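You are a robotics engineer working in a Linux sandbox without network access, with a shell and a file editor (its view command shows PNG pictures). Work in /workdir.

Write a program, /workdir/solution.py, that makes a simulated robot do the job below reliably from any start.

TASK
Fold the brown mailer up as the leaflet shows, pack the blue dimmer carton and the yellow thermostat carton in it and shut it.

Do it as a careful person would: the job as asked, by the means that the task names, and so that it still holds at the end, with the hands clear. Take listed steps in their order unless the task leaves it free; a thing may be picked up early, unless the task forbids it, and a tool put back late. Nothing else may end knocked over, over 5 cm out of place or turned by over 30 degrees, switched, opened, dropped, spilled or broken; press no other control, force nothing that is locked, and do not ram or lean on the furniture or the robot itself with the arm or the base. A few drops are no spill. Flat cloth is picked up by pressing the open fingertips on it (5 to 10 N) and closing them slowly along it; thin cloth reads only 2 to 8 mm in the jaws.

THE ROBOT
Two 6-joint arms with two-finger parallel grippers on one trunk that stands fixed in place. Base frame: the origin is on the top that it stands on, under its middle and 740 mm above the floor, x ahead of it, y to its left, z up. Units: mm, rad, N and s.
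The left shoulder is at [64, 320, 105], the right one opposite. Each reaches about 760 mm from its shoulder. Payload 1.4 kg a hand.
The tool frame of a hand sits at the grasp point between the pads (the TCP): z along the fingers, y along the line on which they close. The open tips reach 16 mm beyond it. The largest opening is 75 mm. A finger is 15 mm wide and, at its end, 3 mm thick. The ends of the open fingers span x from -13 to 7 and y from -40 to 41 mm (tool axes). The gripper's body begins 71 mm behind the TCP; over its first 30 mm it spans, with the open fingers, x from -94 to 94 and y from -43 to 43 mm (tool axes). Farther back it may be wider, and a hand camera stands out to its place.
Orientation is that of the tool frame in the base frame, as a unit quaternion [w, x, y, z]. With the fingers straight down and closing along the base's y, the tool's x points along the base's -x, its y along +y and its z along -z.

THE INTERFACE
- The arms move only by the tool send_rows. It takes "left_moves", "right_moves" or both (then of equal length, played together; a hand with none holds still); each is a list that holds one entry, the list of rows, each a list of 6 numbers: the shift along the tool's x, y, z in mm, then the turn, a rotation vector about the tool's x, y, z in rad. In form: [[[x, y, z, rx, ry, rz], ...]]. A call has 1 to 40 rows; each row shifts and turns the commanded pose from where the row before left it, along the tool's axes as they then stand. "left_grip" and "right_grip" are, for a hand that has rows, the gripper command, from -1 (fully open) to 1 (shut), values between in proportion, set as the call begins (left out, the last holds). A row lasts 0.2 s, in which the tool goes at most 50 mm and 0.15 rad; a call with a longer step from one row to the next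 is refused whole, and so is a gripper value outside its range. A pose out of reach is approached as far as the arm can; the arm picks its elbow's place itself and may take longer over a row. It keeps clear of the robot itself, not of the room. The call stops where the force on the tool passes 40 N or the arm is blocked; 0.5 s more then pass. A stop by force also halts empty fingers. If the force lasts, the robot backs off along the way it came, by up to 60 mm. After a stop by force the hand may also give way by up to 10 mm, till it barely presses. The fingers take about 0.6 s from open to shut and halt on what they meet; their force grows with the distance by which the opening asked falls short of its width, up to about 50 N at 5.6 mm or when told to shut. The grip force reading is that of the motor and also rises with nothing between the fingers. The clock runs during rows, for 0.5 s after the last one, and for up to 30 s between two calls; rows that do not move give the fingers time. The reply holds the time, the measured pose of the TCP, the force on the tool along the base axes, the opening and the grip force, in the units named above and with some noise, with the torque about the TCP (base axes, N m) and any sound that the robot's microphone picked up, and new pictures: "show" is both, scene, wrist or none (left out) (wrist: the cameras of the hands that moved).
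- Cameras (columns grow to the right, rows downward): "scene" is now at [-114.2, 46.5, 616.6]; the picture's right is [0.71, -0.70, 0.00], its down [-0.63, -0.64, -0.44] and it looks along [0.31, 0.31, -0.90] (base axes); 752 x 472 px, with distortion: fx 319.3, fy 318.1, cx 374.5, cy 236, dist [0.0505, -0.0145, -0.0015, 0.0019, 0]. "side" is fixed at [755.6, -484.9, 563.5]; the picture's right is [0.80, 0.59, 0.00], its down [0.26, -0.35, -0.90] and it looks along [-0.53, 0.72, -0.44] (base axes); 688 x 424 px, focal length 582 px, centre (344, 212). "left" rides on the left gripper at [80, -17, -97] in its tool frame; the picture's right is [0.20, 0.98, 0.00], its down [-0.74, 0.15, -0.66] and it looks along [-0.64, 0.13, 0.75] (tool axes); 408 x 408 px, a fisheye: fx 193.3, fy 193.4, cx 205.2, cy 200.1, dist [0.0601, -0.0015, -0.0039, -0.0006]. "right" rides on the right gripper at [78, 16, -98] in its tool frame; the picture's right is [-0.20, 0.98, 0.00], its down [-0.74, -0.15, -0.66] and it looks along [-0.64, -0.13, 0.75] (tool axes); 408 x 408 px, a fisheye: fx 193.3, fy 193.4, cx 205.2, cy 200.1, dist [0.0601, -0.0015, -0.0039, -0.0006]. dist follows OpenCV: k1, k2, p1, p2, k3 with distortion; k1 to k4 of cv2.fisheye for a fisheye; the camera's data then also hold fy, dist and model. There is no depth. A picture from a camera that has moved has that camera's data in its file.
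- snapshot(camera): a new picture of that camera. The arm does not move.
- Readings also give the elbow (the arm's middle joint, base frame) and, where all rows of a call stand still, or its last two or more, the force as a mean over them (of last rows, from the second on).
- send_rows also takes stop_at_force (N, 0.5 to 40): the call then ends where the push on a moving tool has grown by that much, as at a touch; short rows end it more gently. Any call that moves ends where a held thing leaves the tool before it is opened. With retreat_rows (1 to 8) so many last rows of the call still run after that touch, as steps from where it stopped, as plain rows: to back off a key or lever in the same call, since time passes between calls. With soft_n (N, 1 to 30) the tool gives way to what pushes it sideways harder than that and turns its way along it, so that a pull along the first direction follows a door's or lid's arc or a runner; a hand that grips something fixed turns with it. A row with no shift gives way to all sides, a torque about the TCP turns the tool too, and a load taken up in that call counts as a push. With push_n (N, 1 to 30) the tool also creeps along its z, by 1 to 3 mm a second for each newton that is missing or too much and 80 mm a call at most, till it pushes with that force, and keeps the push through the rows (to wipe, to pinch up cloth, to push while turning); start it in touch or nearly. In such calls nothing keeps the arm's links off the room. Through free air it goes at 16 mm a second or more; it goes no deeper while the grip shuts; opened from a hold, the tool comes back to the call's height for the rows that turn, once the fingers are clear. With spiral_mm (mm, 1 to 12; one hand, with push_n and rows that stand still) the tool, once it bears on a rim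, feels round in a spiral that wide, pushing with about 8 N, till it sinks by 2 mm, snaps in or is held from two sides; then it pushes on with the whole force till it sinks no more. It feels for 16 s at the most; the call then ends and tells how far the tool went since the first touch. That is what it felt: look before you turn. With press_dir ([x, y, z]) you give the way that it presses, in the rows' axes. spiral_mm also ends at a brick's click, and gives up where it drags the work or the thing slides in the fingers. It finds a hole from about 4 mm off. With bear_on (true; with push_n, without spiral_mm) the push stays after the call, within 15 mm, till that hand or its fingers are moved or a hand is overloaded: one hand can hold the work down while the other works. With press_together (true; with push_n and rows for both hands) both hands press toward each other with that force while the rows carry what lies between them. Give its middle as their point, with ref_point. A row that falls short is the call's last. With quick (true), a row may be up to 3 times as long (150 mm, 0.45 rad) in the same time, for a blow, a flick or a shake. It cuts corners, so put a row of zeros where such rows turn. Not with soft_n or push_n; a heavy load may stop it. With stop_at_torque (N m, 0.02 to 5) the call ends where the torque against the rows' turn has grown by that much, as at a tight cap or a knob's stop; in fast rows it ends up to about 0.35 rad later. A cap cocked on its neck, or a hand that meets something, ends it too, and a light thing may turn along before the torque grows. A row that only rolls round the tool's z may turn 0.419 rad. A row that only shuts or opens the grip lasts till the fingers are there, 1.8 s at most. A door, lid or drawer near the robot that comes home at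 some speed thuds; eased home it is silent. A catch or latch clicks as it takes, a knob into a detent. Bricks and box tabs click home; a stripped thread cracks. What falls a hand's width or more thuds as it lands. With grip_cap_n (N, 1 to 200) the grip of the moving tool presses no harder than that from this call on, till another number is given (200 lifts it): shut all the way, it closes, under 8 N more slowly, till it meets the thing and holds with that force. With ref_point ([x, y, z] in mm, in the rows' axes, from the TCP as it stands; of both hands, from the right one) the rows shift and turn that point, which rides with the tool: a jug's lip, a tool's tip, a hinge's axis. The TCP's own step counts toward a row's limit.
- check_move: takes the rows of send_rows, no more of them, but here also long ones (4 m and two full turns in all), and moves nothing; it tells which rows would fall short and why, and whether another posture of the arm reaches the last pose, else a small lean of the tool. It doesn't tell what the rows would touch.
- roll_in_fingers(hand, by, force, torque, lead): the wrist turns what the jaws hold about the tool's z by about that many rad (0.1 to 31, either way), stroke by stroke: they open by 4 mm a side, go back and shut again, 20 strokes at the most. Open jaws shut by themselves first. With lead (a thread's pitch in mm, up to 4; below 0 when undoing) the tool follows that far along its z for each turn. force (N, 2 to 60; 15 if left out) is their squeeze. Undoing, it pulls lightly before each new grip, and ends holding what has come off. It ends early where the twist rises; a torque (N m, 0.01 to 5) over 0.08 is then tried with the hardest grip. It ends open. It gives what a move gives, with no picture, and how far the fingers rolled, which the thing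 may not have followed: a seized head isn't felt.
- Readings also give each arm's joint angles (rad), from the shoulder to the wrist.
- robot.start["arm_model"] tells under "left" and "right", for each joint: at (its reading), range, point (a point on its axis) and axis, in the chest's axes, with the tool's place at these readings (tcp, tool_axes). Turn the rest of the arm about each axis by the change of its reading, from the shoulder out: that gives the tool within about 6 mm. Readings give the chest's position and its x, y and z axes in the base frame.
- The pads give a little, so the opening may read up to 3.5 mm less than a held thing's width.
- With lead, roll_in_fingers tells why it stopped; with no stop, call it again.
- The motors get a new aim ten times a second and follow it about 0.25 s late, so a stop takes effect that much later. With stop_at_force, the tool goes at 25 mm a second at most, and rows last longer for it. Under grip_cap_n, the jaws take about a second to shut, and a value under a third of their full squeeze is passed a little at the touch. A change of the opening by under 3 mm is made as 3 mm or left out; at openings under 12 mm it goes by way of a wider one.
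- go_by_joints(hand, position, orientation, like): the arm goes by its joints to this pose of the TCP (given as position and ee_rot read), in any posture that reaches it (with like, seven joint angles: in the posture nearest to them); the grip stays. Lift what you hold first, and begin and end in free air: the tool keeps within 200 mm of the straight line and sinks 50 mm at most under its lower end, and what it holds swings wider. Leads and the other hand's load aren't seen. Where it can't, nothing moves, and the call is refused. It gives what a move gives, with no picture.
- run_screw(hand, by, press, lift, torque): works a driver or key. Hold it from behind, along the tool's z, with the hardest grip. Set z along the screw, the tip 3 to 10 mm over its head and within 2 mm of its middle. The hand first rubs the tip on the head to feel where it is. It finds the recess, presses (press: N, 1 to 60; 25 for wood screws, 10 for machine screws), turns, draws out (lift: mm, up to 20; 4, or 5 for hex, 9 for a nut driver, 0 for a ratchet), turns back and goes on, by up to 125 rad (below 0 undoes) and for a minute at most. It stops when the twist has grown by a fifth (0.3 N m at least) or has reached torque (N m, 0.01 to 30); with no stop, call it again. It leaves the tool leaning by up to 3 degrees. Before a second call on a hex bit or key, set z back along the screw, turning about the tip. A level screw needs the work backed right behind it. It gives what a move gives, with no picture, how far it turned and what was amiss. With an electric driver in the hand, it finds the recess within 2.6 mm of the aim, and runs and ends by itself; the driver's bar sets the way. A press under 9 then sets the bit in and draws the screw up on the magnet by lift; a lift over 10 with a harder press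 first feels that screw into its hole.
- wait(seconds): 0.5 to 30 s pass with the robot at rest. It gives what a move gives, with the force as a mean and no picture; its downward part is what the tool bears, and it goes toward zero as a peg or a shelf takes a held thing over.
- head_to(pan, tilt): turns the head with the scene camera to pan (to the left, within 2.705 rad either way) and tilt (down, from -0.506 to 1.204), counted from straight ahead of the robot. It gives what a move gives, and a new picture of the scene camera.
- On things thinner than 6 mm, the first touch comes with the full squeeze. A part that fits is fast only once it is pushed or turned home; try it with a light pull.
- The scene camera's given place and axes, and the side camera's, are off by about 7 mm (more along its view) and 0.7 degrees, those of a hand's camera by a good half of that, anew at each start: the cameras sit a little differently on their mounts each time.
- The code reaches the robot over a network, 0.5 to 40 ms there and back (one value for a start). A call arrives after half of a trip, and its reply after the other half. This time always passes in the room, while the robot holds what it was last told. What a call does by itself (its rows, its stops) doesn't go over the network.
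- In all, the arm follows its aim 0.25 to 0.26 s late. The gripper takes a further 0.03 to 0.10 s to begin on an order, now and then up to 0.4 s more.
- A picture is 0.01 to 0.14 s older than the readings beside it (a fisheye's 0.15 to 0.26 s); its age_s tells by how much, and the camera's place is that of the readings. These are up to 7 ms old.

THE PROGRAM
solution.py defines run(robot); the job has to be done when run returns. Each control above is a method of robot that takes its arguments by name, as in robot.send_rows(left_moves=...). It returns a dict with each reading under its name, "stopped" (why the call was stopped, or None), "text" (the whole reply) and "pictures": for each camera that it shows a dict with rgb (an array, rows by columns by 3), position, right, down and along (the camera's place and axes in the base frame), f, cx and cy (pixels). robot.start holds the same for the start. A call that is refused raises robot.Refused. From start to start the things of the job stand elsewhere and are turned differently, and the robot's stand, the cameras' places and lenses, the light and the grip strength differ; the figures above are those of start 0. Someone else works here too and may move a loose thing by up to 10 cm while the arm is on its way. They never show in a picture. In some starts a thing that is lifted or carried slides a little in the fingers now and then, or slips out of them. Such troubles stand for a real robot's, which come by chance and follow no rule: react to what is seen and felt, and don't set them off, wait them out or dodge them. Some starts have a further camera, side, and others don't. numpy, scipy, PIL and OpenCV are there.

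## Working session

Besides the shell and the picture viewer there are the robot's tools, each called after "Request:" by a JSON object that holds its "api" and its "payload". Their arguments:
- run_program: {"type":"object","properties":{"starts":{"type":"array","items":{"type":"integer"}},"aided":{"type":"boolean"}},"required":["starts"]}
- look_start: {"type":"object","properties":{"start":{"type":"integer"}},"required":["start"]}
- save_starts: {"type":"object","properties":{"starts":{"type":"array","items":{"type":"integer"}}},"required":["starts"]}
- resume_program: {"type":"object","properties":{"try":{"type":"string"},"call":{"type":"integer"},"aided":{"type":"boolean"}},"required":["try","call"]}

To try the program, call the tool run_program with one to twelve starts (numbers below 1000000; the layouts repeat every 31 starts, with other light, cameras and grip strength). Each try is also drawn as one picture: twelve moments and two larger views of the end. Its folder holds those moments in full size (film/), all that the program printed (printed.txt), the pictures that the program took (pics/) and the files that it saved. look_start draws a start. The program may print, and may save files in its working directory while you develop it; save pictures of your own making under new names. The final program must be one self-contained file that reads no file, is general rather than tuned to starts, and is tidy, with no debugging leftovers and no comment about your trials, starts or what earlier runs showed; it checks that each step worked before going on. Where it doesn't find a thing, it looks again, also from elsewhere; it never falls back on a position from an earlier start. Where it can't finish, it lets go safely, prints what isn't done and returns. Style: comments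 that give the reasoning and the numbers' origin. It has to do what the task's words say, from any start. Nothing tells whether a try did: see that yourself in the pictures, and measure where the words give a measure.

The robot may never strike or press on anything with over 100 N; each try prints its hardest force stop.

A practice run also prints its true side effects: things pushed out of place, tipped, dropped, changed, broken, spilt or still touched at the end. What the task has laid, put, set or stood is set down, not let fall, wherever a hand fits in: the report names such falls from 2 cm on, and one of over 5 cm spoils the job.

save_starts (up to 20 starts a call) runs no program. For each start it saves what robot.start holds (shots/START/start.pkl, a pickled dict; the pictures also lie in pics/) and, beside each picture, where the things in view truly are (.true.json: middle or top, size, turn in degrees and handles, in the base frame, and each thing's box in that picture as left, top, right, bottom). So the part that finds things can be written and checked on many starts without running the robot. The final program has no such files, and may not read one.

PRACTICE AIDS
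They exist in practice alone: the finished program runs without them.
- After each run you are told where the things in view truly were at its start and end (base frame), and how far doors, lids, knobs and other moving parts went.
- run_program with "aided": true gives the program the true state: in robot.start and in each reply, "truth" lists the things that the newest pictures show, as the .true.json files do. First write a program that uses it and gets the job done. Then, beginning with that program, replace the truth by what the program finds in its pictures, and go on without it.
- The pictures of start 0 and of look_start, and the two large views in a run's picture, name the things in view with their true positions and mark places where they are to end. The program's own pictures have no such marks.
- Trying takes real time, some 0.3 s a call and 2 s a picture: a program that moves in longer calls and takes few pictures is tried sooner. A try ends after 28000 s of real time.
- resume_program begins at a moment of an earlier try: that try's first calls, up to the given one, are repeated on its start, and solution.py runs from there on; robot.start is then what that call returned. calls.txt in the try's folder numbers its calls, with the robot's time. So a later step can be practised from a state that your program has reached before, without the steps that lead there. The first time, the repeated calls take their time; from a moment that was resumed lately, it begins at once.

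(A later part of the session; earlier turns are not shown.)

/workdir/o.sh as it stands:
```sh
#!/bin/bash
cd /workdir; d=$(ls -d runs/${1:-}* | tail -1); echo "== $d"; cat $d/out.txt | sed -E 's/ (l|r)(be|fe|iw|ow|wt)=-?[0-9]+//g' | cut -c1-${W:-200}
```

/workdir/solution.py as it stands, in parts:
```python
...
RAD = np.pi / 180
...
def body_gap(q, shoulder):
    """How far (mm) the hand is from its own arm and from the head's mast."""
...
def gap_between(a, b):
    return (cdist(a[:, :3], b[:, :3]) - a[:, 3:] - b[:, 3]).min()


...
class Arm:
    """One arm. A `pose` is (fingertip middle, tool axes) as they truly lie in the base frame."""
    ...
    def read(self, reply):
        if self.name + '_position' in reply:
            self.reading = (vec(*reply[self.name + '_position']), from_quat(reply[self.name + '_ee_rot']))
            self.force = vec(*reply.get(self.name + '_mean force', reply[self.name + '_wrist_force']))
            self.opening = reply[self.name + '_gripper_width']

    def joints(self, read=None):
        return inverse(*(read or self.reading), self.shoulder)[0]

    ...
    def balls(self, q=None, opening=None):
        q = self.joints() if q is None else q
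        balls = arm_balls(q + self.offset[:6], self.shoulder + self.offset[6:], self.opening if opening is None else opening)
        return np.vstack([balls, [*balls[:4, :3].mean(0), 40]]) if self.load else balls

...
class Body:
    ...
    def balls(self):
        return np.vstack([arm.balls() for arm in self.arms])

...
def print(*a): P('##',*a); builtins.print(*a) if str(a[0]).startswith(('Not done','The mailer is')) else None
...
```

```bash
cd /workdir; for s in 1 8 0 3; do grep -h "^wall\|^calls" runs/080_start$s/out.txt; done; W=170 ./o.sh 080_start0; W=170 ./o.sh 080_start8 | tail -n +12
```

```text
wall 22:26:46
calls 440 t 961.5 cpu 77 23:01:41
wall 22:26:45
calls 201 t 456.7 cpu 28 22:43:01
wall 22:26:45
calls 133 t 336.0 cpu 43 22:35:08
wall 22:26:45
calls 566 t 1248.2 cpu 116 23:13:05
== runs/080_start0
wall 22:26:45
   6 t13 seen [189. 172.] 80 d0.018 s1.00 e[-17.4  13.4] 0.6
   21 t40 seen [189. 172.] 80 d0.017 s1.00 e[-17.3  13. ] 0.5
survey [1, 3, 3] [-0.  -0.   0.3  3.3 -1.6 -2.2 12.2  1.3 -2.6] [-0.1 -0.   0.1  0.4 -1.  -1.3  0.7 -1.  -5. ] [ 6.4 -5.9  0.4  2.4  2.2  2. ] [-0.2] [-0.  -0.3]
   plan raise the back wall: here inf -> [285. -15. 196.] 0.32 cpu4
   27 t59 seen [206. 159.] 79 d0.021 s0.61 e[-0.3 -0.3] -0.2
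   32 t69 seen [243.  42.] 142 d0.011 s0.78 e[ 1.5 -0.1] 0.6
  !! call 33 : left hand out of reach, approached as far as the arm can: row 9 (row 9: the arm would meet the other arm; short by 18.0 mm and 0.087 rad)
## a hand fell short of its way
42 t89 seen [243.  42.] 142 d0.004 s1.00 e[0.8 0.1] 0.7 t6(0) w+34
   45 t104 seen [243.  42.] 142 d0.001 s0.62 e[ 0.8 -0.1] 0.7
  !! call 46 : right hand out of reach, approached as far as the arm can: row 4 (row 4: the arm would meet the robot's body; short by 7.0 mm and 0.0 rad)
## a hand fell short of its way
55 t124 seen [242.  43.] 142 d0.001 s1.00 e[0.1 0.8] 0.5 be+8 w+50
   58 t139 seen [242.  43.] 142 d0.000 s0.62 e[0.3 0.7] 0.5
  !! call 59 : right hand out of reach, approached as far as the arm can: row 4 (row 4: the arm would meet the robot's body; short by 7.0 mm and 0.0 rad)
## a hand fell short of its way
68 t160 seen [242.  43.] 142 d0.001 s1.00 e[-0.1  0.8] 0.6 be+10 w+50
   71 t175 seen [242.  43.] 142 d0.000 s0.61 e[0.3 0.6] 0.5
  !! call 72 : right hand out of reach, approached as far as the arm can: row 4 (row 4: the arm would meet the robot's body; short by 9.0 mm and 0.0 rad)
## a hand fell short of its way
81 t195 seen [242.  43.] 142 d0.001 s1.00 e[-0.4  0.9] 0.6 be+10 w+51
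   84 t210 seen [242.  43.] 141 d0.000 s0.61 e[0.  0.8] 0.5
  !! call 85 : right hand out of reach, approached as far as the arm can: row 4 (row 4: the arm would meet the robot's body; short by 9.0 mm and 0.0 rad)
## a hand fell short of its way
94 t230 seen [242.  43.] 142 d0.001 s1.00 e[-0.1  1. ] 0.6 be+10 w+50
   97 t245 seen [242.  43.] 141 d0.000 s0.61 e[0.4 0.8] 0.4
  !! call 98 : right hand out of reach, approached as far as the arm can: row 4 (row 4: the arm would meet the robot's body; short by 9.0 mm and 0.0 rad)
## a hand fell short of its way
107 t266 seen [242.  43.] 142 d0.001 s1.00 e[0.  0.8] 0.6 be+10 w+50
   110 t281 seen [242.  43.] 142 d0.000 s0.61 e[0.1 0.6] 0.6
  !! call 111 : right hand out of reach, approached as far as the arm can: row 4 (row 4: the arm would meet the robot's body; short by 8.0 mm and 0.0 rad)
## a hand fell short of its way
120 t301 seen [242.  43.] 142 d0.001 s1.00 e[-0.2  0.8] 0.5 t8(0) be+10 w+52
   123 t316 seen [242.  43.] 141 d0.000 s0.61 e[0.2 0.6] 0.5
  !! call 124 : right hand out of reach, approached as far as the arm can: row 4 (row 4: the arm would meet the robot's body; short by 9.0 mm and 0.0 rad)
## a hand fell short of its way
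133 t336 seen [242.  43.] 142 d0.001 s1.00 e[-0.2  1. ] 0.5 be+9 w+51
## there is no room to raise the back wall
## Not done: find the mailer
calls 133 t 336.0 cpu 43 22:35:08
   48 t98 seen [280. -14.] -168 d0.000 s0.87 e[1.4 3.1] -0.1
   51 t106 seen [280. -14.] -168 d0.000 s1.00 e[1.5 3.2] -0.1
   66 t136 seen [280. -14.] -168 d0.000 s1.00 e[1.4 3.1] -0.1
survey [2, 5, 5] [  0.2   0.1  -0.2  -5.8  -0.9  -1.  -26.7   1.1  -1.2] [-0.1 -0.1  0.   1.1 -0.8 -4.2  4.8  1.4 -4.2] [ 5.4 -1.7 -0.2 -0.2  0.7  3.1] [-0.2] [1. 3.]
   plan raise the back wall: here 0.48 cpu8
== 66 t136 raise the back wall #1
   69 t144 seen [280. -14.] -168 d0.000 s0.93 e[1.3 2.9] -0.1
99 t223 seen [285. -19.] -169 d0.011 s1.00 e[5.5 4.7] -0.0 TILT22 f56(28) b-4(23) fe+13 be+-8(0) fe-11(0) t-9 i-14
   plan raise the back wall: here 0.40 cpu13
== 99 t223 raise the back wall #2
   102 t234 seen [286. -19.] -169 d0.008 s0.94 e[6.5 4.7] -0.2 TILT22
## a flap could not be lifted by its edge
133 t300 seen [281. -20.] -168 d0.023 s1.00 e[-0.4  8.7] 1.0 TILT32 f77(29) b-4(32) fe+12 be+-31(0) o+-6(1) t+14(-0) i+15(-0) w+-9(0) o-7 i-12
   plan raise the back wall: here 0.35 cpu18
== 133 t300 raise the back wall #3
   136 t312 seen [280. -20.] -168 d0.017 s0.93 e[-1.3  8.5] 1.5 TILT32
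## a flap could not be lifted by its edge
167 t378 seen [281. -24.] -168 d0.021 s1.00 e[-0.4  7.3] 1.4 TILT31 f74(29) b-5(31) fe+13 be+-37(0) o+-17(1) t+21(-0) i+19(-0) w+-13(0) fe-7(1) t-8 i-12
   plan raise the back wall: here 0.35 cpu23
== 167 t378 raise the back wall #4
   170 t390 seen [280. -24.] -167 d0.017 s0.94 e[-0.7  7.4] 1.7 TILT31
## a flap could not be lifted by its edge
201 t457 seen [281. -29.] -167 d0.021 s1.00 e[-0.9  5.8] 1.9 TILT31 f73(29) b-6(31) fe+16 be+-39(0) o+-30(1) t+27(-0) i+24(-0) w+-17(0) fe-8 o-6 t-8 i-11
## could not raise the back wall
## Not done: raise the back wall; fold the left ears in; fold the right ears in; crease the left side wall; crease the right side wall; roll the left side wall over; roll
calls 201 t 456.7 cpu 28 22:43:01
```

```bash
cd /workdir; W=170 ./o.sh 080_start1 | tail -n +13 | grep -v "^   [0-9]* t[0-9]* seen\|plan.*here [0-9.]* cpu"; W=170 ./o.sh 080_start3 | tail -n +4 | grep -v "^   [0-9]* t[0-9]* seen\|plan.*here [0-9.]* cpu"
```

```text
survey [2, 6, 5] [-0.3  0.1  0.3  2.4 -1.8  0.9 12.3 -0.1 -1.2] [ 0.4 -0.   0.1  3.1  2.3 -2.9 13.8  2.  -4.7] [-0.8  3.3  5.3 -0.8 -0.6  0.5] [0.2] [ 4.7 -0.1]
== 59 t124 raise the back wall #1
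92 t212 seen [286. -12.] -164 d0.000 s1.00 e[4.5 0.9] -0.1 f29 b91 be+-35 be--24
== 92 t212 raise the front wall #1
111 t270 seen [289. -17.] -167 d0.000 s1.00 e[4.1 0.5] -0.2 f87 b90 fe+-17 be+-35 fe--19 be--24
   plan fold the left ears in: here inf -> [295.   0. -90.] 0.30 cpu18
120 t297 seen [298.  -0.] -90 d0.000 s1.00 e[ 4.3 -0.3] -0.4 f84 b89 fe+-18 be+-36 fe--18 be--36
== 120 t297 fold the left ears in #1
149 t360 seen [299.  -1.] -91 d0.000 s1.00 e[4.  0.7] -0.1 f72 b78 fe+-17 be+-38 fe-87 be-85
   plan fold the right ears in: here inf -> [325.   0. -90.] 0.38 cpu29
158 t382 seen [323.  -1.] -90 d0.000 s1.00 e[3.7 0.6] -0.5 f70 b79 fe+-16 be+-38 fe-88 be-85
== 158 t382 fold the right ears in #1
187 t444 seen [328.   2.] -87 d0.004 s1.00 e[4.  0.6] 0.1 f71 b71 fe+88 be+81 w+10 fe-88 be-84
== 187 t444 crease the left side wall #1
213 t502 seen [328.  -3.] -87 d0.003 s1.00 e[ 3.9 -0.5] 0.4 f71 b72 fe+89 be+81 w+10 fe-87 be-83 o-17 t-28(37) i-21(12)
== 213 t502 crease the right side wall #1
239 t560 seen [328.   0.] -87 d0.004 s1.00 e[4.2 0.1] 0.1 f71 b75 fe+88 be+80 o+15 t+32 i+20 w+8 fe-88(84) be-83 o-17 t-28(36) i-21(12)
== 239 t560 right the long walls #1
253 t601 seen [332.   1.] -84 d0.000 s1.00 e[ 5.  -0.5] 0.6 f86 b85 fe+89(85) be+81 o+11 t+27(33) i+26(16) w+10 fe-87 be-84 o-12 t-24(36) i-24(12)
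== 253 t601 roll the left side wall over #1
  ~~ call 275 roll the left side wall over: heard: click, click
285 t667 seen [337.  -7.] -84 d0.000 s1.00 e[4.4 0.4] -0.5 f88 b89 fe+88 be+81 o+11 t+26(32) i+25(16) w+6 L[-1]
   plan roll the right side wall over: here 0.46 -> [295.   0. -90.] 0.30 cpu62
294 t687 seen [300.   2.] -89 d0.001 s1.00 e[ 4.9 -0.2] 0.6 f87 b89 fe+91(85) be+80 o+10 t+27(32) i+26(16) w+7 L[-1]
== 294 t687 roll the right side wall over #1
  !! call 310 roll the right side wall over: stopped in row 3 (right hand): the held thing left the tool; the commanded pose is now the measured one
## stopped in row 3 (right hand): the held thing left the tool; the commanded pose is now the measured one
319 t736 seen [294.  10.] -87 d0.000 s1.00 e[ 4.9 -0.2] 0.5 f87 b89 fe+88 be+80 o+52 t+46(57) i+43(34) w+6 L[-1]
== 319 t736 roll the right side wall over #2
370 t832 seen [298.  16.] -86 d0.000 s1.00 e[4.8 0.1] 0.1 f89 b88 fe+89(85) be+82 o+12 t+46(53) i+43(31) w+15 L[-1]
== 370 t832 roll the right side wall over #3
  !! call 402 roll the right side wall over: stopped in row 3 (right hand): the held thing left the tool; the commanded pose is now the measured one
## stopped in row 3 (right hand): the held thing left the tool; the commanded pose is now the measured one
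411 t907 seen [301.  24.] -83 d0.005 s1.00 e[4.3 0.1] 0.5 f88 b87 fe+89(78) be+80 o+9(13) t+89(58) i+90(36) w+24 L[-1]
== 411 t907 roll the right side wall over #4
  !! call 431 roll the right side wall over: stopped in row 9 (right hand): the force on the tool passed its limit at 41 N (the readings are from after the stop); the com
## stopped in row 9 (right hand): the force on the tool passed its limit at 41 N (the readings are from after the stop); the commanded pose is now the measured one
440 t962 seen [302.  32.] -82 d0.008 s1.00 e[ 4.7 -0.1] 0.7 f85 b86 l-9 fe+80(85) be+79 o+53 t+51(58) i+42(36) w+24 L[-1]
## could not roll the right side wall over
## Not done: roll the right side wall over; pack the blue dimmer carton; pack the yellow thermostat carton; fold the wings and the tuck; lower the lid; tuck the lid in; p
calls 440 t 961.5 cpu 77 23:01:41
survey [1, 3, 3] [ -0.2   0.    0.   -2.8  -2.2   2.8 -14.7  -6.9  -4.4] [-0.1 -0.   0.2  3.1  1.5 -1.8 16.   5.3 -4.4] [-0.1  0.6 11.8  3.   0.5  0.8] [-0.1] [ 5.8 -0.6]
   plan raise the back wall: here inf -> [330. -55. 196.] 0.45 cpu5
survey [2, 6, 6] [ -0.3   0.5   0.1  -3.1  -2.2   2.9 -15.2  -5.9  -0.9] [ 0.1  0.1  0.2  3.   1.7 -1.4 14.9  4.9 -4.2] [ 0.7  0.9 11.6  2.8  0.2  1. ] [-0.4] [ 5.1 -0.5]
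== 58 t125 raise the back wall #1
92 t215 seen [325. -53.] -170 d0.000 s1.00 e[ 4.5 -0.1] 0.3 f31 b91 be+-35 be--24(-37)
== 92 t215 raise the front wall #1
111 t279 seen [326. -59.] -172 d0.000 s1.00 e[ 4.6 -0.5] -0.4 f89 b88 fe+-32 be+-36 fe--34 be--24(-37) o--6 i-6
   plan fold the left ears in: here inf -> [340. -60. -90.] 0.49 cpu20
120 t308 seen [345. -64.] -91 d0.002 s1.00 e[ 4.5 -0.7] -0.1 f85 b88 fe+-37 be+-38 fe--34 be--39
== 120 t308 fold the left ears in #1
149 t370 seen [347. -62.] -92 d0.018 s1.00 e[6.2 1. ] -0.0 f77 b68 t11 fe+-32 be+-39 fe-84 be-86 o--6(0)
   plan fold the right ears in: here inf -> [ 340.   20. -110.] 0.86 cpu36
158 t397 seen [344.  18.] -110 d0.000 s1.00 e[4.5 0.5] 0.5 f73 b75 fe+-27 be+-31 fe-88(84) be-87(81)
== 158 t397 fold the right ears in #1
187 t460 seen [344.  17.] -110 d0.001 s1.00 e[ 3.6 -0.6] 0.6 f73 b68 fe+83 be+92(81) fe-88 be-85(81)
   plan crease the left side wall: here 1.92 -> [340. -80. -90.] 0.53 cpu48
196 t486 seen [342. -77.] -91 d0.011 s1.00 e[3.8 0.6] -0.0 f70 b71 fe+85 be+84 fe-86 be-84
== 196 t486 crease the left side wall #1
222 t544 seen [342. -81.] -91 d0.010 s1.00 e[ 3.9 -0.6] -0.1 f71 b72 fe+85 be+83 fe-86 be-84 o-9 t-29(38) i-26(13)
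   plan crease the right side wall: here 0.54 -> [295. -20. -90.] 0.35 cpu61
231 t568 seen [297. -25.] -90 d0.005 s1.00 e[ 2.9 -0.7] 0.7 f70 b70 fe+87(83) be+83 fe-88(84) be-83 o-14 t-26(38) i-23(13)
== 231 t568 crease the right side wall #1
257 t626 seen [298. -25.] -90 d0.006 s1.00 e[ 3.7 -0.3] 0.5 f70 b74 fe+86 be+82 o+16 t+29(34) i+22(15) fe-85 be-83 o-12 t-26(38) i-25(13) w--6(-1)
   plan right the long walls: here 1.45 -> [ 280.  -20. -100.] 0.45 cpu72
266 t649 seen [280. -21.] -100 d0.006 s1.00 e[ 3.3 -0.1] -0.1 f70 b75 fe+86 be+82 o+16 t+28(34) i+22(15) fe-86 be-82 o-13 t-29(37) i-21(13) w--8
== 266 t649 right the long walls #1
280 t689 seen [282. -21.] -101 d0.011 s1.00 e[ 5.5 -0. ] -0.5 f88 b84 fe+88(83) be+81 o+10 t+24(34) i+27(15) fe-88(84) be-84 o-5 t-32(37) i-23(13)
   plan roll the left side wall over: here 0.70 -> [340. -20. -90.] 0.42 cpu83
289 t711 seen [340. -23.] -91 d0.005 s1.00 e[ 4.8 -0.6] -0.1 f84 b83 fe+86 be+85(80) o+10 t+26(34) i+26(15) fe-86 be-86 o-6 t-34 i-21(13)
== 289 t711 roll the left side wall over #1
  !! call 303 roll the left side wall over: stopped in row 4 (left hand): the held thing left the tool; the commanded pose is now the measured one
## stopped in row 4 (left hand): the held thing left the tool; the commanded pose is now the measured one
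312 t761 seen [344. -28.] -89 d0.006 s1.00 e[ 4.7 -0.7] 0.2 f87 b85 fe+88(83) be+86(81) o+8 t+28(34) i+26(14) fe-67(86) be-87 o-50 t-31(43) i-22(16)
== 312 t761 roll the left side wall over #2
  ~~ call 334 roll the left side wall over: heard: click, click
344 t826 seen [353. -36.] -89 d0.008 s1.00 e[ 5.1 -0.7] -0.1 f88 b89 fe+88(83) be+86(81) o+7 t+28(34) i+25(14) L[-1]
   plan roll the right side wall over: here 0.48 -> [295.   0. -90.] 0.30 cpu97
353 t847 seen [296.   2.] -91 d0.015 s1.00 e[ 5.7 -0.5] -0.4 f87 b88 fe+86 be+85(81) o+12 t+26(34) i+22(14) L[-1]
== 353 t847 roll the right side wall over #1
404 t946 seen [296.   3.] -92 d0.013 s1.00 e[ 5.5 -0.3] -0.3 f87 b88 fe+90(83) be+85(81) t+66(76) i+52(41) L[-1]
== 404 t946 roll the right side wall over #2
455 t1041 seen [294.   4.] -93 d0.013 s1.00 e[ 4.5 -0.6] -0.4 f88 b89 fe+91(81) be+68 t+90(71) i+90(37) w+-7(-1) L[-1]
== 455 t1041 roll the right side wall over #3
506 t1135 seen [293.   6.] -95 d0.014 s1.00 e[ 4.9 -0.5] -0.5 f88 b88 fe+90(83) be+67 t+93(70) i+90(37) w+-7(-1) L[-1]
   plan roll the right side wall over: here 0.64 -> [295.   0. -90.] 0.30 cpu110
515 t1154 seen [292.   1.] -92 d0.017 s1.00 e[ 5.1 -0.9] -0.5 f87 b87 t-7 fe+91(83) be+68(64) t+97(70) i+86(37) L[-1]
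== 515 t1154 roll the right side wall over #4
566 t1248 seen [292.   8.] -91 d0.017 s1.00 e[ 4.8 -0.7] -0.2 f88 b86 l6 fe+89(81) be+84 t+68(74) i+51(39) L[-1]
## could not roll the right side wall over
## Not done: roll the right side wall over; pack the blue dimmer carton; pack the yellow thermostat carton; fold the wings and the tuck; lower the lid; tuck the lid in; p
calls 566 t 1248.2 cpu 116 23:13:05
```

```bash
cd /workdir; python3 tmp/lg.py 080_start1 257 282 | cut -c1-190; echo; python3 tmp/lg.py 080_start1 298 312 | cut -c1-190;  echo; python3 tmp/lg.py 080_start3 357 378 | cut -c1-190
```

```text
257 t615  | l -218,-11,52 e-1,1,0 F0,1,0 w0 | r 101,11,51 e1,1,1 F4,-5,-1 w48 | M=327,2,-85 rfe=85 fw=88 row=13 lfe=84 rwt=33 riw=16 low=12 rbe=77 bw=84 lwt=36 liw=12 rlw=11 l=-1 lbe=82 tf=-
258 t616  | r 96,11,23 e0,2,2 F3,-3,-1 w48 |   
259 t618  | r 92,8,20 e0,1,-1 F2,-2,-1 w21 | M=327,2,-84 rwt=32 rbe=80  
260 t620  | r 92,9,13 e-1,4,13 F0,0,8 w3 | M=330,4,-85 rfe=89 rbe=89  
261 t622  | r 92,10,12 e-2,5,15 F0,-1,11 w2 | M=330,5,-85 fw=89 rbe=90  
262 t624  | l -148,-14,9 e-2,1,-2 F-3,0,2 w0 | rfe=90 low=17  
263 t628  | l -106,-11,77 e-3,2,-7 F-1,0,-1 w0 | M=330,5,-84 lfe=88 low=76 lbe=87  
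264 t629  | l -112,-10,74 e0,3,2 F-1,5,2 w34 | low=70 lwt=49 liw=14 lbe=86  
265 t631  | l -85,-12,71 e-1,6,3 F-3,-2,2 w34 | lfe=89 low=88 lwt=50 lbe=89  
266 t632  | l -83,-14,57 e8,15,20 F-3,1,7 w34 | lfe=90 low=90 lwt=74 liw=19 lbe=90  
267 t634  | l -82,-15,50 e13,16,22 F-5,-3,6 w29 | rfe=91 lwt=92 liw=29  
268 t635  | l -81,-15,47 e5,11,17 F-6,-2,6 w29 | rbe=91 liw=37  
269 t637  | l -69,-17,40 e-14,-5,-6 F-7,-3,-2 w48 | lwt=91 liw=31  
270 t638  | l -76,-17,35 e-14,-6,4 F-7,-4,4 w35 | r 89,8,12 e-1,7,15 F1,-1,9 w2 | M=331,1,-83 rfe=92 rbe=92 bw=85 lwt=93 liw=47  
271 t640  | l -84,-15,26 e3,-2,10 F-4,-3,4 w23 | M=332,-1,-83 rfe=93 fw=90 rbe=93 lwt=94 liw=68  
272 t641  | l -84,-15,26 e9,-3,5 F-7,-5,1 w23 |   
273 t643  | l -91,-15,28 e3,-1,7 F-1,-1,3 w9 | M=333,-2,-83 rfe=94 lwt=69 liw=111  
274 t644  | lwt=70 liw=110  
275 t647  | l -91,-13,15 e3,1,17 F-1,-2,10 w10 | lwt=82 liw=98 click, click 
276 t648  | l -94,-14,13 e0,-1,1 F-3,-2,-1 w30 |   
277 t649  | l -95,-14,83 e-1,-1,-2 F-2,-1,-5 w30 |   
278 t650  | l -93,-14,80 e1,0,2 F1,0,2 w0 |   
279 t653  | l -94,-15,67 e22,19,34 F0,-1,18 w0 |   
280 t655  | l -94,-13,88 e0,0,-2 F-1,-1,-2 w0 |   
281 t656  | r 86,5,12 e-1,3,-2 F0,-1,-3 w40 | M=333,-7,-83 rfe=85 row=12 rbe=78  
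282 t658  | r 88,6,87 e-1,4,-3 F-1,1,-2 w40 | rlw=10  

298 t698  | l -91,-7,37 e-1,1,2 F-1,0,4 w40 | r 218,-6,52 e0,1,0 F1,-1,0 w0 | M=295,2,-90 rfe=85 fw=90 row=12 lfe=90 rwt=32 riw=16 low=90 rbe=77 bw=88 lwt=82 liw=98 rlw=10 l=-1 lbe=90 tf=-1 
299 t700  | l -89,-6,37 e-1,2,2 F0,0,2 w9 | M=295,3,-90  
300 t701  | l -88,-9,35 e20,24,24 F0,2,11 w9 |   
301 t704  | r 152,-6,10 e1,3,-0 F2,2,0 w0 | row=17  
302 t707  | r 110,-6,79 e3,3,-5 F1,0,-2 w0 | rfe=88 row=72 rwt=34 rbe=87  
303 t708  | r 116,-6,75 e-1,4,3 F2,3,2 w34 | row=66 rwt=46 riw=20  
304 t710  | r 94,-7,73 e4,13,6 F7,0,3 w34 | M=297,4,-89 rfe=89 row=81 riw=21 rbe=88 rlw=12  
305 t712  | l -89,-8,35 e18,23,24 F0,0,12 w9 | r 92,-4,69 e-4,30,30 F10,-1,11 w34 | M=299,6,-87 row=82 rwt=52 riw=22 rbe=89 rlw=13  
306 t713  | l -88,-9,35 e15,24,24 F-1,0,12 w9 | r 92,-6,57 e-12,36,26 F4,-1,6 w30 | M=302,11,-86 row=81 rwt=80 riw=33 rbe=88 rlw=9  
307 t714  | r 84,-9,47 e-12,26,15 F3,0,3 w30 | M=301,11,-86 row=88 rwt=98 riw=31 rbe=89  
308 t716  | r 73,-19,43 e6,0,-3 F4,-4,-2 w48 | rfe=90 row=90 rwt=92 riw=27 rbe=90  
309 t718  | r 78,-19,35 e8,-1,5 F4,-3,4 w36 | rwt=99 riw=39  
310 t719  | l -89,-5,37 e14,27,26 F-1,1,0 w9 | r 85,-20,33 e-6,3,16 F0,0,0 w22 | M=302,10,-86 riw=61  stopped in row 3 (right hand): the held thing left
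311 t720  | l -90,-6,37 e0,0,-0 F0,0,1 w9 | r 85,-20,32 e0,0,-0 F0,0,0 w23 | row=89 rwt=98 rbe=89  
312 t722  | l -89,-6,37 e0,-1,-0 F1,1,1 w29 | M=301,10,-86 liw=97  

357 t858  | l -92,-8,36 e-2,-2,1 F0,0,3 w40 | r 218,-11,49 e0,0,-3 F2,0,-1 w0 | M=290,3,-91 liw=97 lwt=82 lfe=90 low=90 lbe=90 fw=90 rfe=83 llw=-1 bw=88 riw=14 rwt=34 tf=-1 row=11 rbe=81 rlw
358 t860  | l -90,-8,35 e-3,-2,0 F1,0,1 w9 | M=289,5,-92 liw=98 lwt=83 row=12  
359 t861  | l -91,-9,34 e16,25,25 F-5,-2,9 w9 |   
360 t863  | r 150,-7,9 e-2,0,-1 F3,5,-1 w0 | row=15  
361 t866  | r 109,-7,79 e1,0,-5 F1,2,-2 w0 | rfe=88 rwt=36 row=70 rbe=87  
362 t868  | r 116,-7,74 e-2,1,2 F2,3,2 w34 | riw=18 rwt=49 row=63  
363 t869  | r 89,-9,71 e-2,4,3 F2,-1,1 w34 | rfe=89 rwt=48 row=84 rbe=89  
364 t871  | r 86,-12,54 e-11,12,15 F2,0,4 w34 | riw=25 rwt=80 row=86  
365 t872  | r 84,-13,47 e-17,13,16 F1,-1,2 w30 | riw=29 rwt=98 row=88  
366 t874  | r 81,-13,43 e-11,7,12 F4,-2,3 w30 | riw=37  
367 t876  | r 70,-13,41 e9,-7,-5 F6,-2,-2 w48 | rfe=90 riw=26 rwt=95 row=90 rbe=90  
368 t877  | r 75,-12,34 e11,-7,3 F6,-2,3 w34 | riw=42 rwt=100  
369 t879  | r 83,-11,29 e-5,-3,12 F3,-2,8 w23 | M=289,7,-92 riw=60 rwt=99  
370 t880  | r 83,-11,29 e-11,-3,8 F4,-3,4 w23 |   
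371 t881  | r 86,-12,30 e-9,-4,9 F4,-1,5 w18 | M=290,7,-92 riw=81 rwt=85 row=89  
372 t882  | rbe=89  
373 t885  | r 85,-10,19 e-9,-1,21 F1,-2,16 w21 | riw=82  
374 t886  | r 86,-9,16 e-9,-1,4 F2,-1,1 w30 | riw=77 rwt=87  
375 t887  | r 92,-12,80 e-2,-3,-5 F0,-2,-3 w30 | M=290,6,-92 rfe=87 riw=46 rwt=59 row=61 rbe=86  
376 t888  | r 92,-10,77 e-2,-2,-1 F0,1,2 w0 | rfe=86 riw=48 rwt=62 row=50 rbe=85  
377 t892  | r 92,-11,67 e-23,18,31 F1,-2,19 w0 | riw=52 rwt=67 row=48  
378 t893  | r 93,-9,87 e0,-1,-3 F0,1,-1 w0 | riw=46 rwt=57  
```

```bash
cd /workdir; python3 tmp/lg.py 080_start8 68 96 | cut -c1-170; echo; python3 tmp/lg.py 080_start1 62 88 | cut -c1-170; cat src/e_drag.py; grep -n "def body_gap" -B8 -A16 src/a_geom.py
```

```text
68 t143  | l -54,-156,48 e0,-3,1 F2,-3,-0 w0 | r -17,92,49 e4,3,0 F0,2,-0 w0 | M=279,-17,-168  
69 t144 head |   
70 t145  | r -20,90,15 e1,1,3 F-1,0,1 w0 |   
71 t148  | r -15,91,-2 e-29,-13,38 F0,3,22 w0 |   
72 t150  | l -55,-140,12 e-1,-2,3 F0,0,2 w0 |   
73 t151  | l -55,-139,-3 e-1,-1,6 F-2,1,5 w0 |   
74 t154  | l -53,-123,2 e16,-60,-12 F4,-14,4 w0 |   
75 t157  | l -54,-94,119 e10,-56,-0 F0,-12,5 w0 | M=282,-29,-168 tilt37 low=3 row=3 fw=10 bw=36  
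76 t160  | l -55,-146,27 e-1,0,1 F-1,2,0 w0 | M=279,-17,-168 tilt7 low=1 row=1 fw=0 bw=7  
77 t164  | l -52,-94,30 e2,-2,0 F1,-2,-1 w50 |   
78 t166  | l -52,-63,103 e2,-6,-5 F0,-4,-1 w51 | M=281,-26,-168 tilt33 low=2 row=2 fw=3 bw=32  
79 t168  | l -53,-74,88 e1,-4,-4 F2,0,1 w2 | M=281,-27,-168 tilt35 fw=5 bw=34  
80 t171  | l -51,-86,21 e-9,12,22 F-2,0,5 w2 | M=280,-16,-169 low=1 fw=38 bw=1  
81 t174  | r -3,307,84 e2,-1,-1 F2,-5,-1 w0 | bw=7  
82 t176  | l -52,-83,23 e-29,39,48 F-2,-2,14 w2 | M=280,-28,-169 low=0 fw=51 bw=9  
83 t179  | r 6,248,29 e2,1,-1 F-1,3,-1 w50 |   
84 t182  | r 4,186,128 e-1,5,-4 F-1,3,1 w50 | fw=53 bw=30 l=8 tf=2  
85 t183  | r 4,196,115 e0,3,-2 F-1,1,2 w2 | M=280,-28,-169 tilt2 fw=54 bw=32 l=9 tf=-2  
86 t188  | l -51,-83,23 e-27,40,48 F6,-5,11 w2 | r -3,169,142 e-1,4,-2 F-2,-2,-1 w2 | M=277,-29,-170 low=1 fw=51 bw=51 l=2  
87 t189  | r -4,156,149 e1,1,-4 F0,1,-2 w40 | M=276,-29,-171 bw=50 tf=-1  
88 t191  | r -9,261,125 e1,-1,0 F3,-8,-2 w40 | bw=33 l=0 tf=0  
89 t196  | r -17,28,55 e1,0,0 F-2,1,-1 w0 | M=276,-28,-171 row=0 bw=22 l=-1  
90 t198  | l -53,-89,15 e-22,27,44 F0,4,7 w2 | M=276,-28,-170 low=0 fw=34 bw=23  
91 t206  | r 9,17,-0 e-23,-8,30 F0,8,17 w0 | M=276,-27,-170  
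92 t207  |   
93 t212  | r -12,201,51 e1,-2,1 F1,-1,1 w0 | bw=20 l=-2  
94 t214  | l -52,-87,21 e-1,3,3 F-2,1,-0 w2 | M=280,-20,-169 tilt2 fw=32 bw=21  
95 t215  | l -52,-86,28 e1,-1,-2 F0,-1,-2 w40 | M=279,-20,-169 tilt2 fw=28  
96 t216  | l -29,-181,67 e1,0,-1 F0,0,-2 w40 | bw=22  

62 t133 head | l -56,-152,48 e0,-2,1 F0,-1,0 w0 | r -22,95,49 e2,1,0 F3,1,-1 w0 | M=282,-10,-163  
63 t134  | r -25,94,15 e0,1,3 F-2,0,3 w0 |   
64 t137  | r -21,93,-2 e-31,-10,40 F1,3,22 w0 | M=282,-11,-163  
65 t138  | l -57,-135,12 e-1,0,3 F0,1,2 w0 |   
66 t140  | l -57,-133,-1 e-1,1,8 F-1,0,7 w0 | M=282,-10,-163  
67 t143  | l -58,-121,2 e17,-65,-16 F-5,-5,6 w0 | M=282,-11,-163  
68 t146  | l -59,-88,120 e11,-55,-3 F1,-11,4 w0 | M=286,-23,-163 tilt38 fw=9 row=3 low=3 bw=38  
69 t149  | l -57,-143,27 e-1,0,1 F0,2,1 w0 | M=282,-11,-163 tilt8 fw=1 row=2 low=2 bw=8  
70 t153  | l -56,-90,29 e0,-1,-1 F3,-3,1 w50 |   
71 t155  | l -56,-60,102 e0,-6,-6 F1,-3,-1 w51 | M=285,-19,-163 tilt32 fw=3 bw=32  
72 t157  | l -56,-70,88 e0,-3,-4 F-2,1,2 w2 | M=285,-20,-163 tilt34 fw=4 bw=34  
73 t160  | l -54,-82,20 e-10,14,22 F-3,1,4 w2 | M=283,-9,-164 fw=39 low=1 bw=0  
74 t164  | r -10,312,86 e0,0,1 F1,-2,-2 w0 | bw=6  
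75 t165  | l -53,-77,23 e-24,42,45 F1,-6,13 w2 | M=284,-15,-164 fw=53 low=0 bw=7  
76 t168  | r 0,258,30 e0,1,-1 F-2,3,0 w50 |   
77 t171  | r 0,195,128 e-2,4,-4 F6,-4,-3 w50 | bw=31 l=8 tf=2  
78 t172  | r 0,205,115 e-2,2,-2 F0,0,1 w2 | M=284,-15,-164 tilt2 fw=54 bw=32 l=9 tf=-2  
79 t177  | l -54,-78,23 e-21,44,45 F2,-4,13 w2 | r -5,178,143 e-4,5,-2 F-1,-1,2 w2 | M=281,-18,-164 fw=53 low=1 bw=50 l=2 tf=-1  
80 t178  | r -5,166,150 e-1,3,-3 F2,0,-3 w40 | M=281,-18,-165 fw=52 bw=48  
81 t180  | r -9,271,126 e-1,0,1 F3,-4,-3 w40 | bw=33 l=0 tf=0  
82 t185  | r -22,42,53 e-4,6,-2 F7,0,-1 w0 | M=281,-17,-165 row=0 bw=112 l=1  
83 t187  | l -55,-85,17 e-18,29,43 F-1,1,9 w2 | M=281,-17,-164 fw=34 low=0  
84 t195  | r -18,8,18 e-52,-19,49 F-1,9,23 w0 | M=281,-16,-164 rbe=-69 bw=160 l=-10 lbe=-69 tf=-3  
85 t196  | rbe=-73 bw=161 l=-11 lbe=-73  
86 t202  | r -12,209,51 e0,-2,1 F4,-5,-0 w0 | M=280,-16,-164 rbe=-36 bw=94 l=0 lbe=-36  
87 t203  | l -56,-84,21 e-1,3,2 F1,3,-1 w2 | M=282,-13,-164 bw=92  
88 t204  | l -56,-82,28 e0,-1,-1 F1,-1,-2 w40 | fw=29  


# ------------------------------------------------------------------ sliding the blank

# Places on the blank (mailer axes) where a fingertip can bear, 25 mm or more from its edge.
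PRESS_POINTS = ([vec(x, y, 4) for x in (-55, 0, 55) for y in range(-95, 266, 45)]
                + [vec(s * x, y, 4) for s in (1, -1) for x in (110, 150, 195) for y in (-28, 28)]
                + [vec(s * 110, y, 4) for s in (1, -1) for y in (-88, 88)])
PIVOT = vec(0, 35, 0)                    # about the middle of the blank's area
TOP_FRICTION = .55                       # of card on the top, from the force that makes it slide


def between(a, b, u):
    """The blank's pose at the part `u` of a slide from a to b: it turns evenly about its middle."""
    yaw = a[2] + wrap(b[2] - a[2]) * u
    middle = placed(a, PIVOT) * (1 - u) + placed(b, PIVOT) * u
    return np.r_[(middle - rot_z(yaw) @ PIVOT)[:2], yaw]


def bearing_pose(arm, point, turn):
    """Fingertips on a point, leaning the more the farther it is; the camera is `turn` from facing the shoulder."""
    out = point - arm.shoulder
    azimuth = np.arctan2(out[1], out[0]) / RAD
    return point, tool(np.clip((np.hypot(*out[:2]) - 250) / 5, 10, 45), azimuth, azimuth + 180 + arm.side * turn)


def plan_strokes(body, room, points, a, b):
    """The best few ways in which the hands can each follow one of the blank's points from a to b: their poses, by arm."""
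    options = []
    for arm in body.arms:
        options.append([])
        for point in points:
            way = [placed(between(a, b, u), point) for u in np.linspace(0, 1, 7)]
            if room.support(way) > 20:
                paths = [[bearing_pose(arm, p, turn) for p in way] for turn in (0, 45, 90)]
                rooms = [arm.room(path[::3] + [(p + 45 * UP, R) for p, R in path[::6]]) for path in paths]
                if max(rooms) > .06:
                    options[-1].append((min(max(rooms), .2), np.array(way), paths[np.argmax(rooms)]))
    # Far apart, the fingertips turn the blank without slipping; side by side, the arms do not cross.
    pairs = [(min(l[0], r[0]) * 500 + min(np.linalg.norm(l[1][0] - r[1][0]), 300), l[2], r[2])
             for l in options[0] for r in options[1]
             if (l[1] - r[1])[:, 1].min() > 100 and np.linalg.norm(l[1][0] - r[1][0]) > 160]
    return [dict(zip(body.arms, pair[1:])) for pair in sorted(pairs, key=lambda pair: -pair[0])[:8]]


def stroke(body, _, paths, press=7):
    """Bear on the blank with both shut hands and slide it along their paths."""
    for arm, path in paths.items():
        body.travel(arm, (path[0][0] + 45 * UP, path[0][1]), 0)
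    body.touch({arm: path[0] for arm, path in paths.items()})
    pulled = {}
    for arm, path in paths.items():
        moves = np.gradient([p for p, _ in path], axis=0)
        pulls = moves / np.maximum(np.linalg.norm(moves, axis=1), 2)[:, None] * TOP_FRICTION
        pulled[arm] = [arm.loaded(pose, (pull - UP) * press) for pose, pull in zip(path, pulls)]
    body.move(pulled, step=18)
    # The sideways strain is let out first, or the fingers would flick the blank as they leave it.
    ends = {arm: body.where(arm, path[-1][0]) for arm, path in paths.items()}
    body.move({arm: [(ends[arm] + z * UP, path[-1][1]) for z in (0, 45)] for arm, path in paths.items()})
106-
107-
108-# Balls round the hand's camera, rack ends, fingertips and wrist (tool axes, radius); their sizes and
109-# those of the robot's foot, upper arm and mast are fitted to what check_move refuses.
110-HAND_BALLS = vec([88, 0, -108, 20], [17, 0, -112, 20], [-79, 50, -72, 15], [-79, -50, -72, 15], [0, 35, -15, 24],
111-                 [0, -35, -15, 24], [-60, 0, -157, 40])
112-
113-
114:def body_gap(q, shoulder):
115-    """How far (mm) the hand is from its own arm and from the head's mast."""
116-    p, R = forward(q, shoulder)
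117-    balls, out = HAND_BALLS[:, :3] @ R.T + p, vec(np.cos(q[0]), np.sin(q[0]), 0)
118-    pivot = shoulder + 20 * out
119-    elbow = pivot + 264 * (np.sin(q[1]) * out + np.cos(q[1]) * UP)
120-    rods = ((shoulder - 105 * UP, pivot, 54), (pivot, elbow, 45), (vec(25, 0, 0), vec(-181, 0, 612), 35))
121-    return min((to_segment(balls, a, b) - HAND_BALLS[:, 3]).min() - radius for a, b, radius in rods)
122-
123-
124-def arm_balls(q, shoulder, opening):
125-    """Balls (x, y, z, radius) that wrap the whole arm: fingers, the plate that they run on, motor, camera, links."""
126-    p, R = forward(q, shoulder)
127-    w, camera = opening / 2, -17 * np.sign(shoulder[1])
128-    half = vec([0, w + 1, 9, 7], [-7, w + 3, -8, 12], [-14, w + 5, -32, 18], [-10, w + 8, -56, 18], [-48, w + 5, -50, 16],
129-               [-80, 33, -82, 18], [-44, 33, -84, 18], [-8, 33, -84, 18], [-78, 10, -72, 18])
130-    hand = np.vstack([np.stack([half, half * [1, -1, 1, 1]], 1).reshape(-1, 4), [-44, 0, -120, 32], [-44, 0, -162, 34],
```

```bash
cd /workdir; cat > tmp/q.py <<'E'
import sys,pickle,glob,os; sys.path.insert(0,'/workdir'); os.chdir('/workdir/tmp')
from solution import *
import builtins; print=builtins.print
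log=pickle.load(open('../runs/080_start0/log.pkl','rb'))
st=pickle.load(open('../shots/0/start.pkl','rb')); arms={n:Arm(n,st) for n in('left','right')}
for e in log:
    r=e['reply']
    for A in arms.values(): A.read(r)
    if e['n'] in (30,31,32,33,44,45,46):
        print(e['n'],e['name'],*[f"{n} {A.reading[0]} q{A.joints()/RAD} bg{body_gap(A.joints(),A.shoulder):.0f} w{A.opening}" for n,A in arms.items()],'gap',gap_between(*[A.balls() for A in arms.values()]).round())
        if e['n'] in (33,46): print([l for l in r['text'].split('\n') if 'reach' in l])
E
python3 tmp/q.py; ls runs/080_start0/film
```

```text
30 send_rows left [185.5 141.8  24.3] q[-64.3 -24.7 148.3  41.2  -0.8  72.7] bg75 w0.0 right [290.4 -63.7  22. ] q[ 52.7   9.8 118.6  35.3   4.4 -38.4] bg153 w0.0 gap 76.0
31 send_rows left [187.2 142.3  66.6] q[-64.7 -24.7 138.1  54.1  -1.9  72.2] bg71 w0.0 right [290.3 -65.   65.2] q[ 51.7   4.2 114.7  42.4   2.5 -39.3] bg154 w0.0 gap 75.0
32 head_to left [187.2 142.3  66.6] q[-64.7 -24.7 138.1  54.1  -1.9  72.2] bg71 w0.0 right [290.3 -64.9  65.3] q[ 51.7   4.2 114.7  42.4   2.5 -39.3] bg154 w0.0 gap 75.0
33 send_rows left [280.5  99.4  98.4] q[-47.4  -6.4 117.5  48.2   1.6  45.2] bg141 w0.0 right [290.4 -64.9  65.4] q[ 51.6   4.2 114.7  42.4   2.4 -39.3] bg155 w0.0 gap -2.0
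['left hand out of reach, approached as far as the arm can: row 9 (row 9: the arm would meet the other arm; short by 18.0 mm and 0.087 rad)']
44 send_rows left [298.9 105.1  69. ] q[-44.3   3.1 114.   48.4   0.2  39.5] bg144 w0.0 right [120.1 -26.3  74.5] q[ 88.1  -4.9 121.9  53.    2.7 -78.4] bg29 w0.0 gap 101.0
45 head_to left [298.9 105.1  69. ] q[-44.3   3.1 114.   48.4   0.2  39.5] bg144 w0.0 right [120.1 -26.3  74.5] q[ 88.1  -4.9 121.9  53.    2.7 -78.4] bg29 w0.0 gap 101.0
46 send_rows left [299.7 102.   32.4] q[-44.6   6.1 119.5  39.9   0.2  39.5] bg141 w0.0 right [119.  -26.2  46.6] q[ 88.3  -3.3 127.   46.    2.7 -78.3] bg19 w0.0 gap 101.0
["right hand out of reach, approached as far as the arm can: row 4 (row 4: the arm would meet the robot's body; short by 7.0 mm and 0.0 rad)"]
00_0s.png
01_12s.png
02_39s.png
03_58s.png
04_88s.png
05_104s.png
06_148s.png
07_175s.png
08_231s.png
09_266s.png
10_335s.png
11_336s.png
```

```bash
cd /workdir; cat src/b4_room.py | sed -n 1,121p; cat src/d_cal.py | sed -n 20,80p; ls -la runs/080_start3/*.pkl | awk '{print $5,$9}' | head -4
```

```text
# ------------------------------------------------------------------ the table and what else stands on it

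MAST = np.c_[np.linspace((25, 0, 0), (-181, 0, 612), 24), np.full(24, 32)]                 # as balls
FEET = np.array([(60, y + dy, 0, 55) for y in (-300, 300) for dy in (-70, 0, 70)], float)   # the arms' base plates
WORK = vec(300, 0, 0)                    # where both hands can work on the box


def patches(mask, least):
    """The connected parts of a mask that have at least so many cells."""
    _, labels, stats, _ = cv2.connectedComponentsWithStats(np.uint8(mask))
    return [labels == k for k in np.argsort(-stats[1:, 4]) + 1 if stats[k, 4] >= least]


def columns(points, heights):
    return np.array([(x, y, z) for x, y, _ in points for z in heights]).reshape(-1, 3)


class Room:
    """The table's outline, the low things on it (the board) and the tall ones (the leaflet), from the head's pictures."""

    def __init__(self, views, blanks):
        plans = [Plan(view, vec([-500, -950, 0], [-500, 950, 0], [850, -950, 0], [850, 950, 0]), 0, 7) for view in views]
        plan, green = plans[0], np.any([p.green & p.seen for p in plans], 0)
        green = np.any(patches(green, 150), 0)
        if not green.any():
            raise Trouble('the table cannot be seen')
        self.outline = cv2.boxPoints(cv2.minAreaRect(np.float32(plan.points[green][:, :2])))

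        open_to = [p.seen & ~p.behind(np.vstack([view.balls, MAST, FEET])) for p, view in zip(plans, views)]
        things = np.any(open_to, 0) & ~green & ~plan.grown(np.any([plan.draw(blank.pose, {}) for blank in blanks], 0), 7)
        things &= ~plan.grown(~plan.covered(self.area()), 14)
        coloured = np.any([free & ((p.warmth > .3) | p.blue) for p, free in zip(plans, open_to)], 0)
        low = plan.filled(~plan.filled(~(things & coloured), 7), 14)
        tall = np.any([things & False] + patches(~plan.filled(~(things & ~low), 21), 300), 0)
        self.patches = [plan.points[patch] for patch in patches(low, 20)]
        points = [columns(patch[::2], (8,)) for patch in self.patches]
        # There is no depth, so a tall thing is taken to fill all that it hides, up to 360 mm.
        rims = cv2.findContours(np.uint8(tall), cv2.RETR_EXTERNAL, cv2.CHAIN_APPROX_NONE)[0]
        points += [columns(plan.place(rim[::4, 0]), range(0, 361, 30)) for rim in rims]
        # A wall may stand past any edge of the table but the one that the robot works at.
        for a, b in zip(self.outline, np.roll(self.outline, 1, 0)):
            a, b = vec(*a, 0), vec(*b, 0)
            if to_segment(WORK[None], a, b)[0] > 220:
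                out = unit((a + b)[:2] / 2 - self.outline.mean(0))
                points.append(columns(np.linspace(a, b, int(np.linalg.norm(b - a) / 40)) + vec(*out, 0) * 15, range(0, 481, 40)))
        points = np.vstack(points)
        self.points = points[np.hypot(points[:, 0] - 150, abs(points[:, 1]) - 200) < 700]

    def cloud(self):
        return self.points

    def area(self):
        return np.pad(self.outline, ((0, 0), (0, 1)))

    def support(self, points):
        """How far (mm) the least of the points lies within the table's edge."""
        return min(cv2.pointPolygonTest(self.outline, (float(x), float(y)), True) for x, y, _ in points)

    def on_board(self, point):
        return any(cv2.pointPolygonTest(cv2.convexHull(np.float32(patch[:, :2])), tuple(map(float, point[:2])), True) > 0
                   for patch in self.patches)


def find_blank(views):
    """The flat blank, from the picture that shows it best."""
    found = []
    for view in views:
        blank = Mailer((200, 0, 0))
        Sighting(view, blank.cloud(), 420, 6).shift(blank, range(0, 360, 4))
        sighting = Sighting(view, blank.cloud(), 50, 2)
        sighting.refine(blank, {}, (4, 3, 2, 1.5))
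        doubt, shown = sighting.doubt(blank)
        found.append((shown - 5 * doubt, blank))
    score, blank = max(found, key=lambda pair: pair[0])
    return blank if score > .4 else None


class Carton:
    """A carton: its size as it lies (across, along, high), its pose with Y along it, and the height that it lies at."""

    def __init__(self, colour, name, size, berth):
        self.colour, self.name, self.berth = colour, f'{colour} {name} carton', berth
        self.flat = self.size = vec(*size)
        self.pose, self.foot, self.packed = None, 0, False

    def cloud(self):
        box = np.mgrid[-.5:.5:4j, -.5:.5:5j, 0:1:2j].reshape(3, -1).T
        return np.zeros((0, 3)) if self.pose is None else placed(self.pose, box * self.size + self.foot * UP)

    def lies_in(self, mailer):
        return self.pose is not None and (abs(within(mailer.pose, self.pose * (1, 1, 0))[:2]) < (68, 36)).all()

    def find(self, view, area, room, mailer):
        """Look for the carton within an area, and tell whether it was found."""
        front_wall = placed(mailer.pose, [on_panel(mailer.angles, 'front', x, y) for x, y in PANELS['front'][3]])
        plan = Plan(view, area, 0, 4, 20)
        for patch in patches(plan.filled(getattr(plan, self.colour), 12) & plan.covered(area), 35)[:3]:
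            middle = plan.points[patch].mean(0)
            near = Plan(view, [middle], 90, 1, 20)
            # The print is white, and in places runs nearly from edge to edge.
            mask = near.covered(*(near.points[part] for part in patches(near.filled(getattr(near, self.colour), 8), 300)[:1]))
            known = near.seen & (mask | ~(near.behind(view.balls) | near.covered(front_wall)))
            foot = 3 if (abs(within(mailer.pose, middle)[:2]) < (93, 59)).all() else 8 * room.on_board(middle)
            fits = []
            for size in (self.flat, self.flat[::-1]):             # it may have been knocked on to its side
                corners = np.mgrid[-.5:.5:2j, -.5:.5:2j, 0:1:2j].reshape(3, -1).T * size + foot * UP

                def wrong(x):
                    drawn = near.covered(placed((x[0], x[1], x[2] / 40), corners))
                    return ((drawn != mask) & known).sum() / drawn.sum() + .25 * (drawn & ~known).sum() / drawn.sum()

                x = min((vec(*middle[:2], yaw * 40) for yaw in np.arange(0, np.pi, .2)), key=wrong)
                fit = minimize(wrong, x, method='Nelder-Mead', options={'initial_simplex': x + np.eye(4, 3) * 8, 'xatol': .3})
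                fits.append((fit.fun + .06 * len(fits), fit.x / (1, 1, 40), size))
            misfit, pose, size = min(fits, key=lambda fit: fit[0])
            if misfit < .3:
                self.pose, self.size, self.foot = pose, size, foot
                return True
        return False
        if arm.solve(pose)[1] > .1:
            break
    return pose


class Survey:
    """Finds the arms' joint offsets and the head camera's true place from pictures of the flat
    blank: it is a large, flat target of known shape that every camera can see."""

    def __init__(self, body):
        self.body, self.poses, self.looks = body, [], []

    def count(self, arm):
        return sum(look[0] is arm for look in self.looks)

    def enter(self, pose, head_view, shots):
        """Take in the pictures of the blank at one place; `shots` has each arm's views with their joint angles.
        Gives the blank's pose as it then turns out."""
        self.poses.append(pose)
        self.add(head_view)
        for arm, views in shots.items():
            if arm.mount is arm.given_mount and views:
                arm.mount = fit_mount([view for view, _ in views], *arm.mount)
            for view, q in views:
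                view.R, view.t = arm.camera_at(q, arm.offset)
                if self.count(arm) < 2:
                    aim_camera(view, self.poses[-1])
                self.add(view, arm, q)
        return self.poses[-1].copy()

    def add(self, view, arm=None, q=None):
        pose = self.poses[-1]
        info = fit_camera(view, pose)
        if info is not None:
            # Edges are found to some 0.7 px; the joints' play lets a hand's camera wander by 1.2 mm more.
            spread = np.linalg.inv(info + np.eye(6) * 1e-4) * .5 + np.eye(6) * (1.5 if arm else .1)
            back = rot_z(-pose[2])
            self.looks.append((arm, q, view.given, len(self.poses) - 1, back @ view.R, back @ (view.t - placed(pose, [0, 0, 0])),
                               np.linalg.cholesky(np.linalg.inv(spread)).T))
            self.solve()

    def solve(self):
        arms = self.body.arms

        def misfit(x):
            offsets, head, poses = x[:18].reshape(2, 9), x[18:24], x[24:].reshape(-1, 3)
            out = [head / [6, 6, 10, 2.5, 2.5, 2.5], ((poses - self.poses) / [50, 50, .2]).ravel()]
            for arm, offset in zip(arms, offsets):
                # The hand lies 2 to 6 degrees off its reading, yet straight ahead only some millimetres.
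                drift = arm.true_tcp(AHEAD, offset)[0] - forward(AHEAD, arm.shoulder)[0]
                out += [offset[:6] / RAD / [.6, .6, .6, 3.5, 3.5, 3.5], drift / 5]
            for arm, q, given, k, R, t, weight in self.looks:
                A, a = arm.camera_at(q, offsets[arms.index(arm)]) if arm else remounted(given, head)
                miss = weight @ np.r_[a - placed(poses[k], t), rotvec(A @ (rot_z(poses[k, 2]) @ R).T) * 200]
                out.append(miss / (1 + miss @ miss / 25) ** .25)      # a wrong match counts for less
            return np.concatenate(out)

        x = np.r_[arms[0].offset, arms[1].offset, self.body.head_shift, np.ravel(self.poses)]
        x = least_squares(misfit, x, x_scale='jac', max_nfev=15).x
        arms[0].offset, arms[1].offset, self.body.head_shift = x[:9], x[9:18], x[18:24]
        self.poses = list(x[24:].reshape(-1, 3))
71768839 runs/080_start3/log.pkl
70904 runs/080_start3/state120.pkl
70905 runs/080_start3/state158.pkl
70908 runs/080_start3/state196.pkl
```

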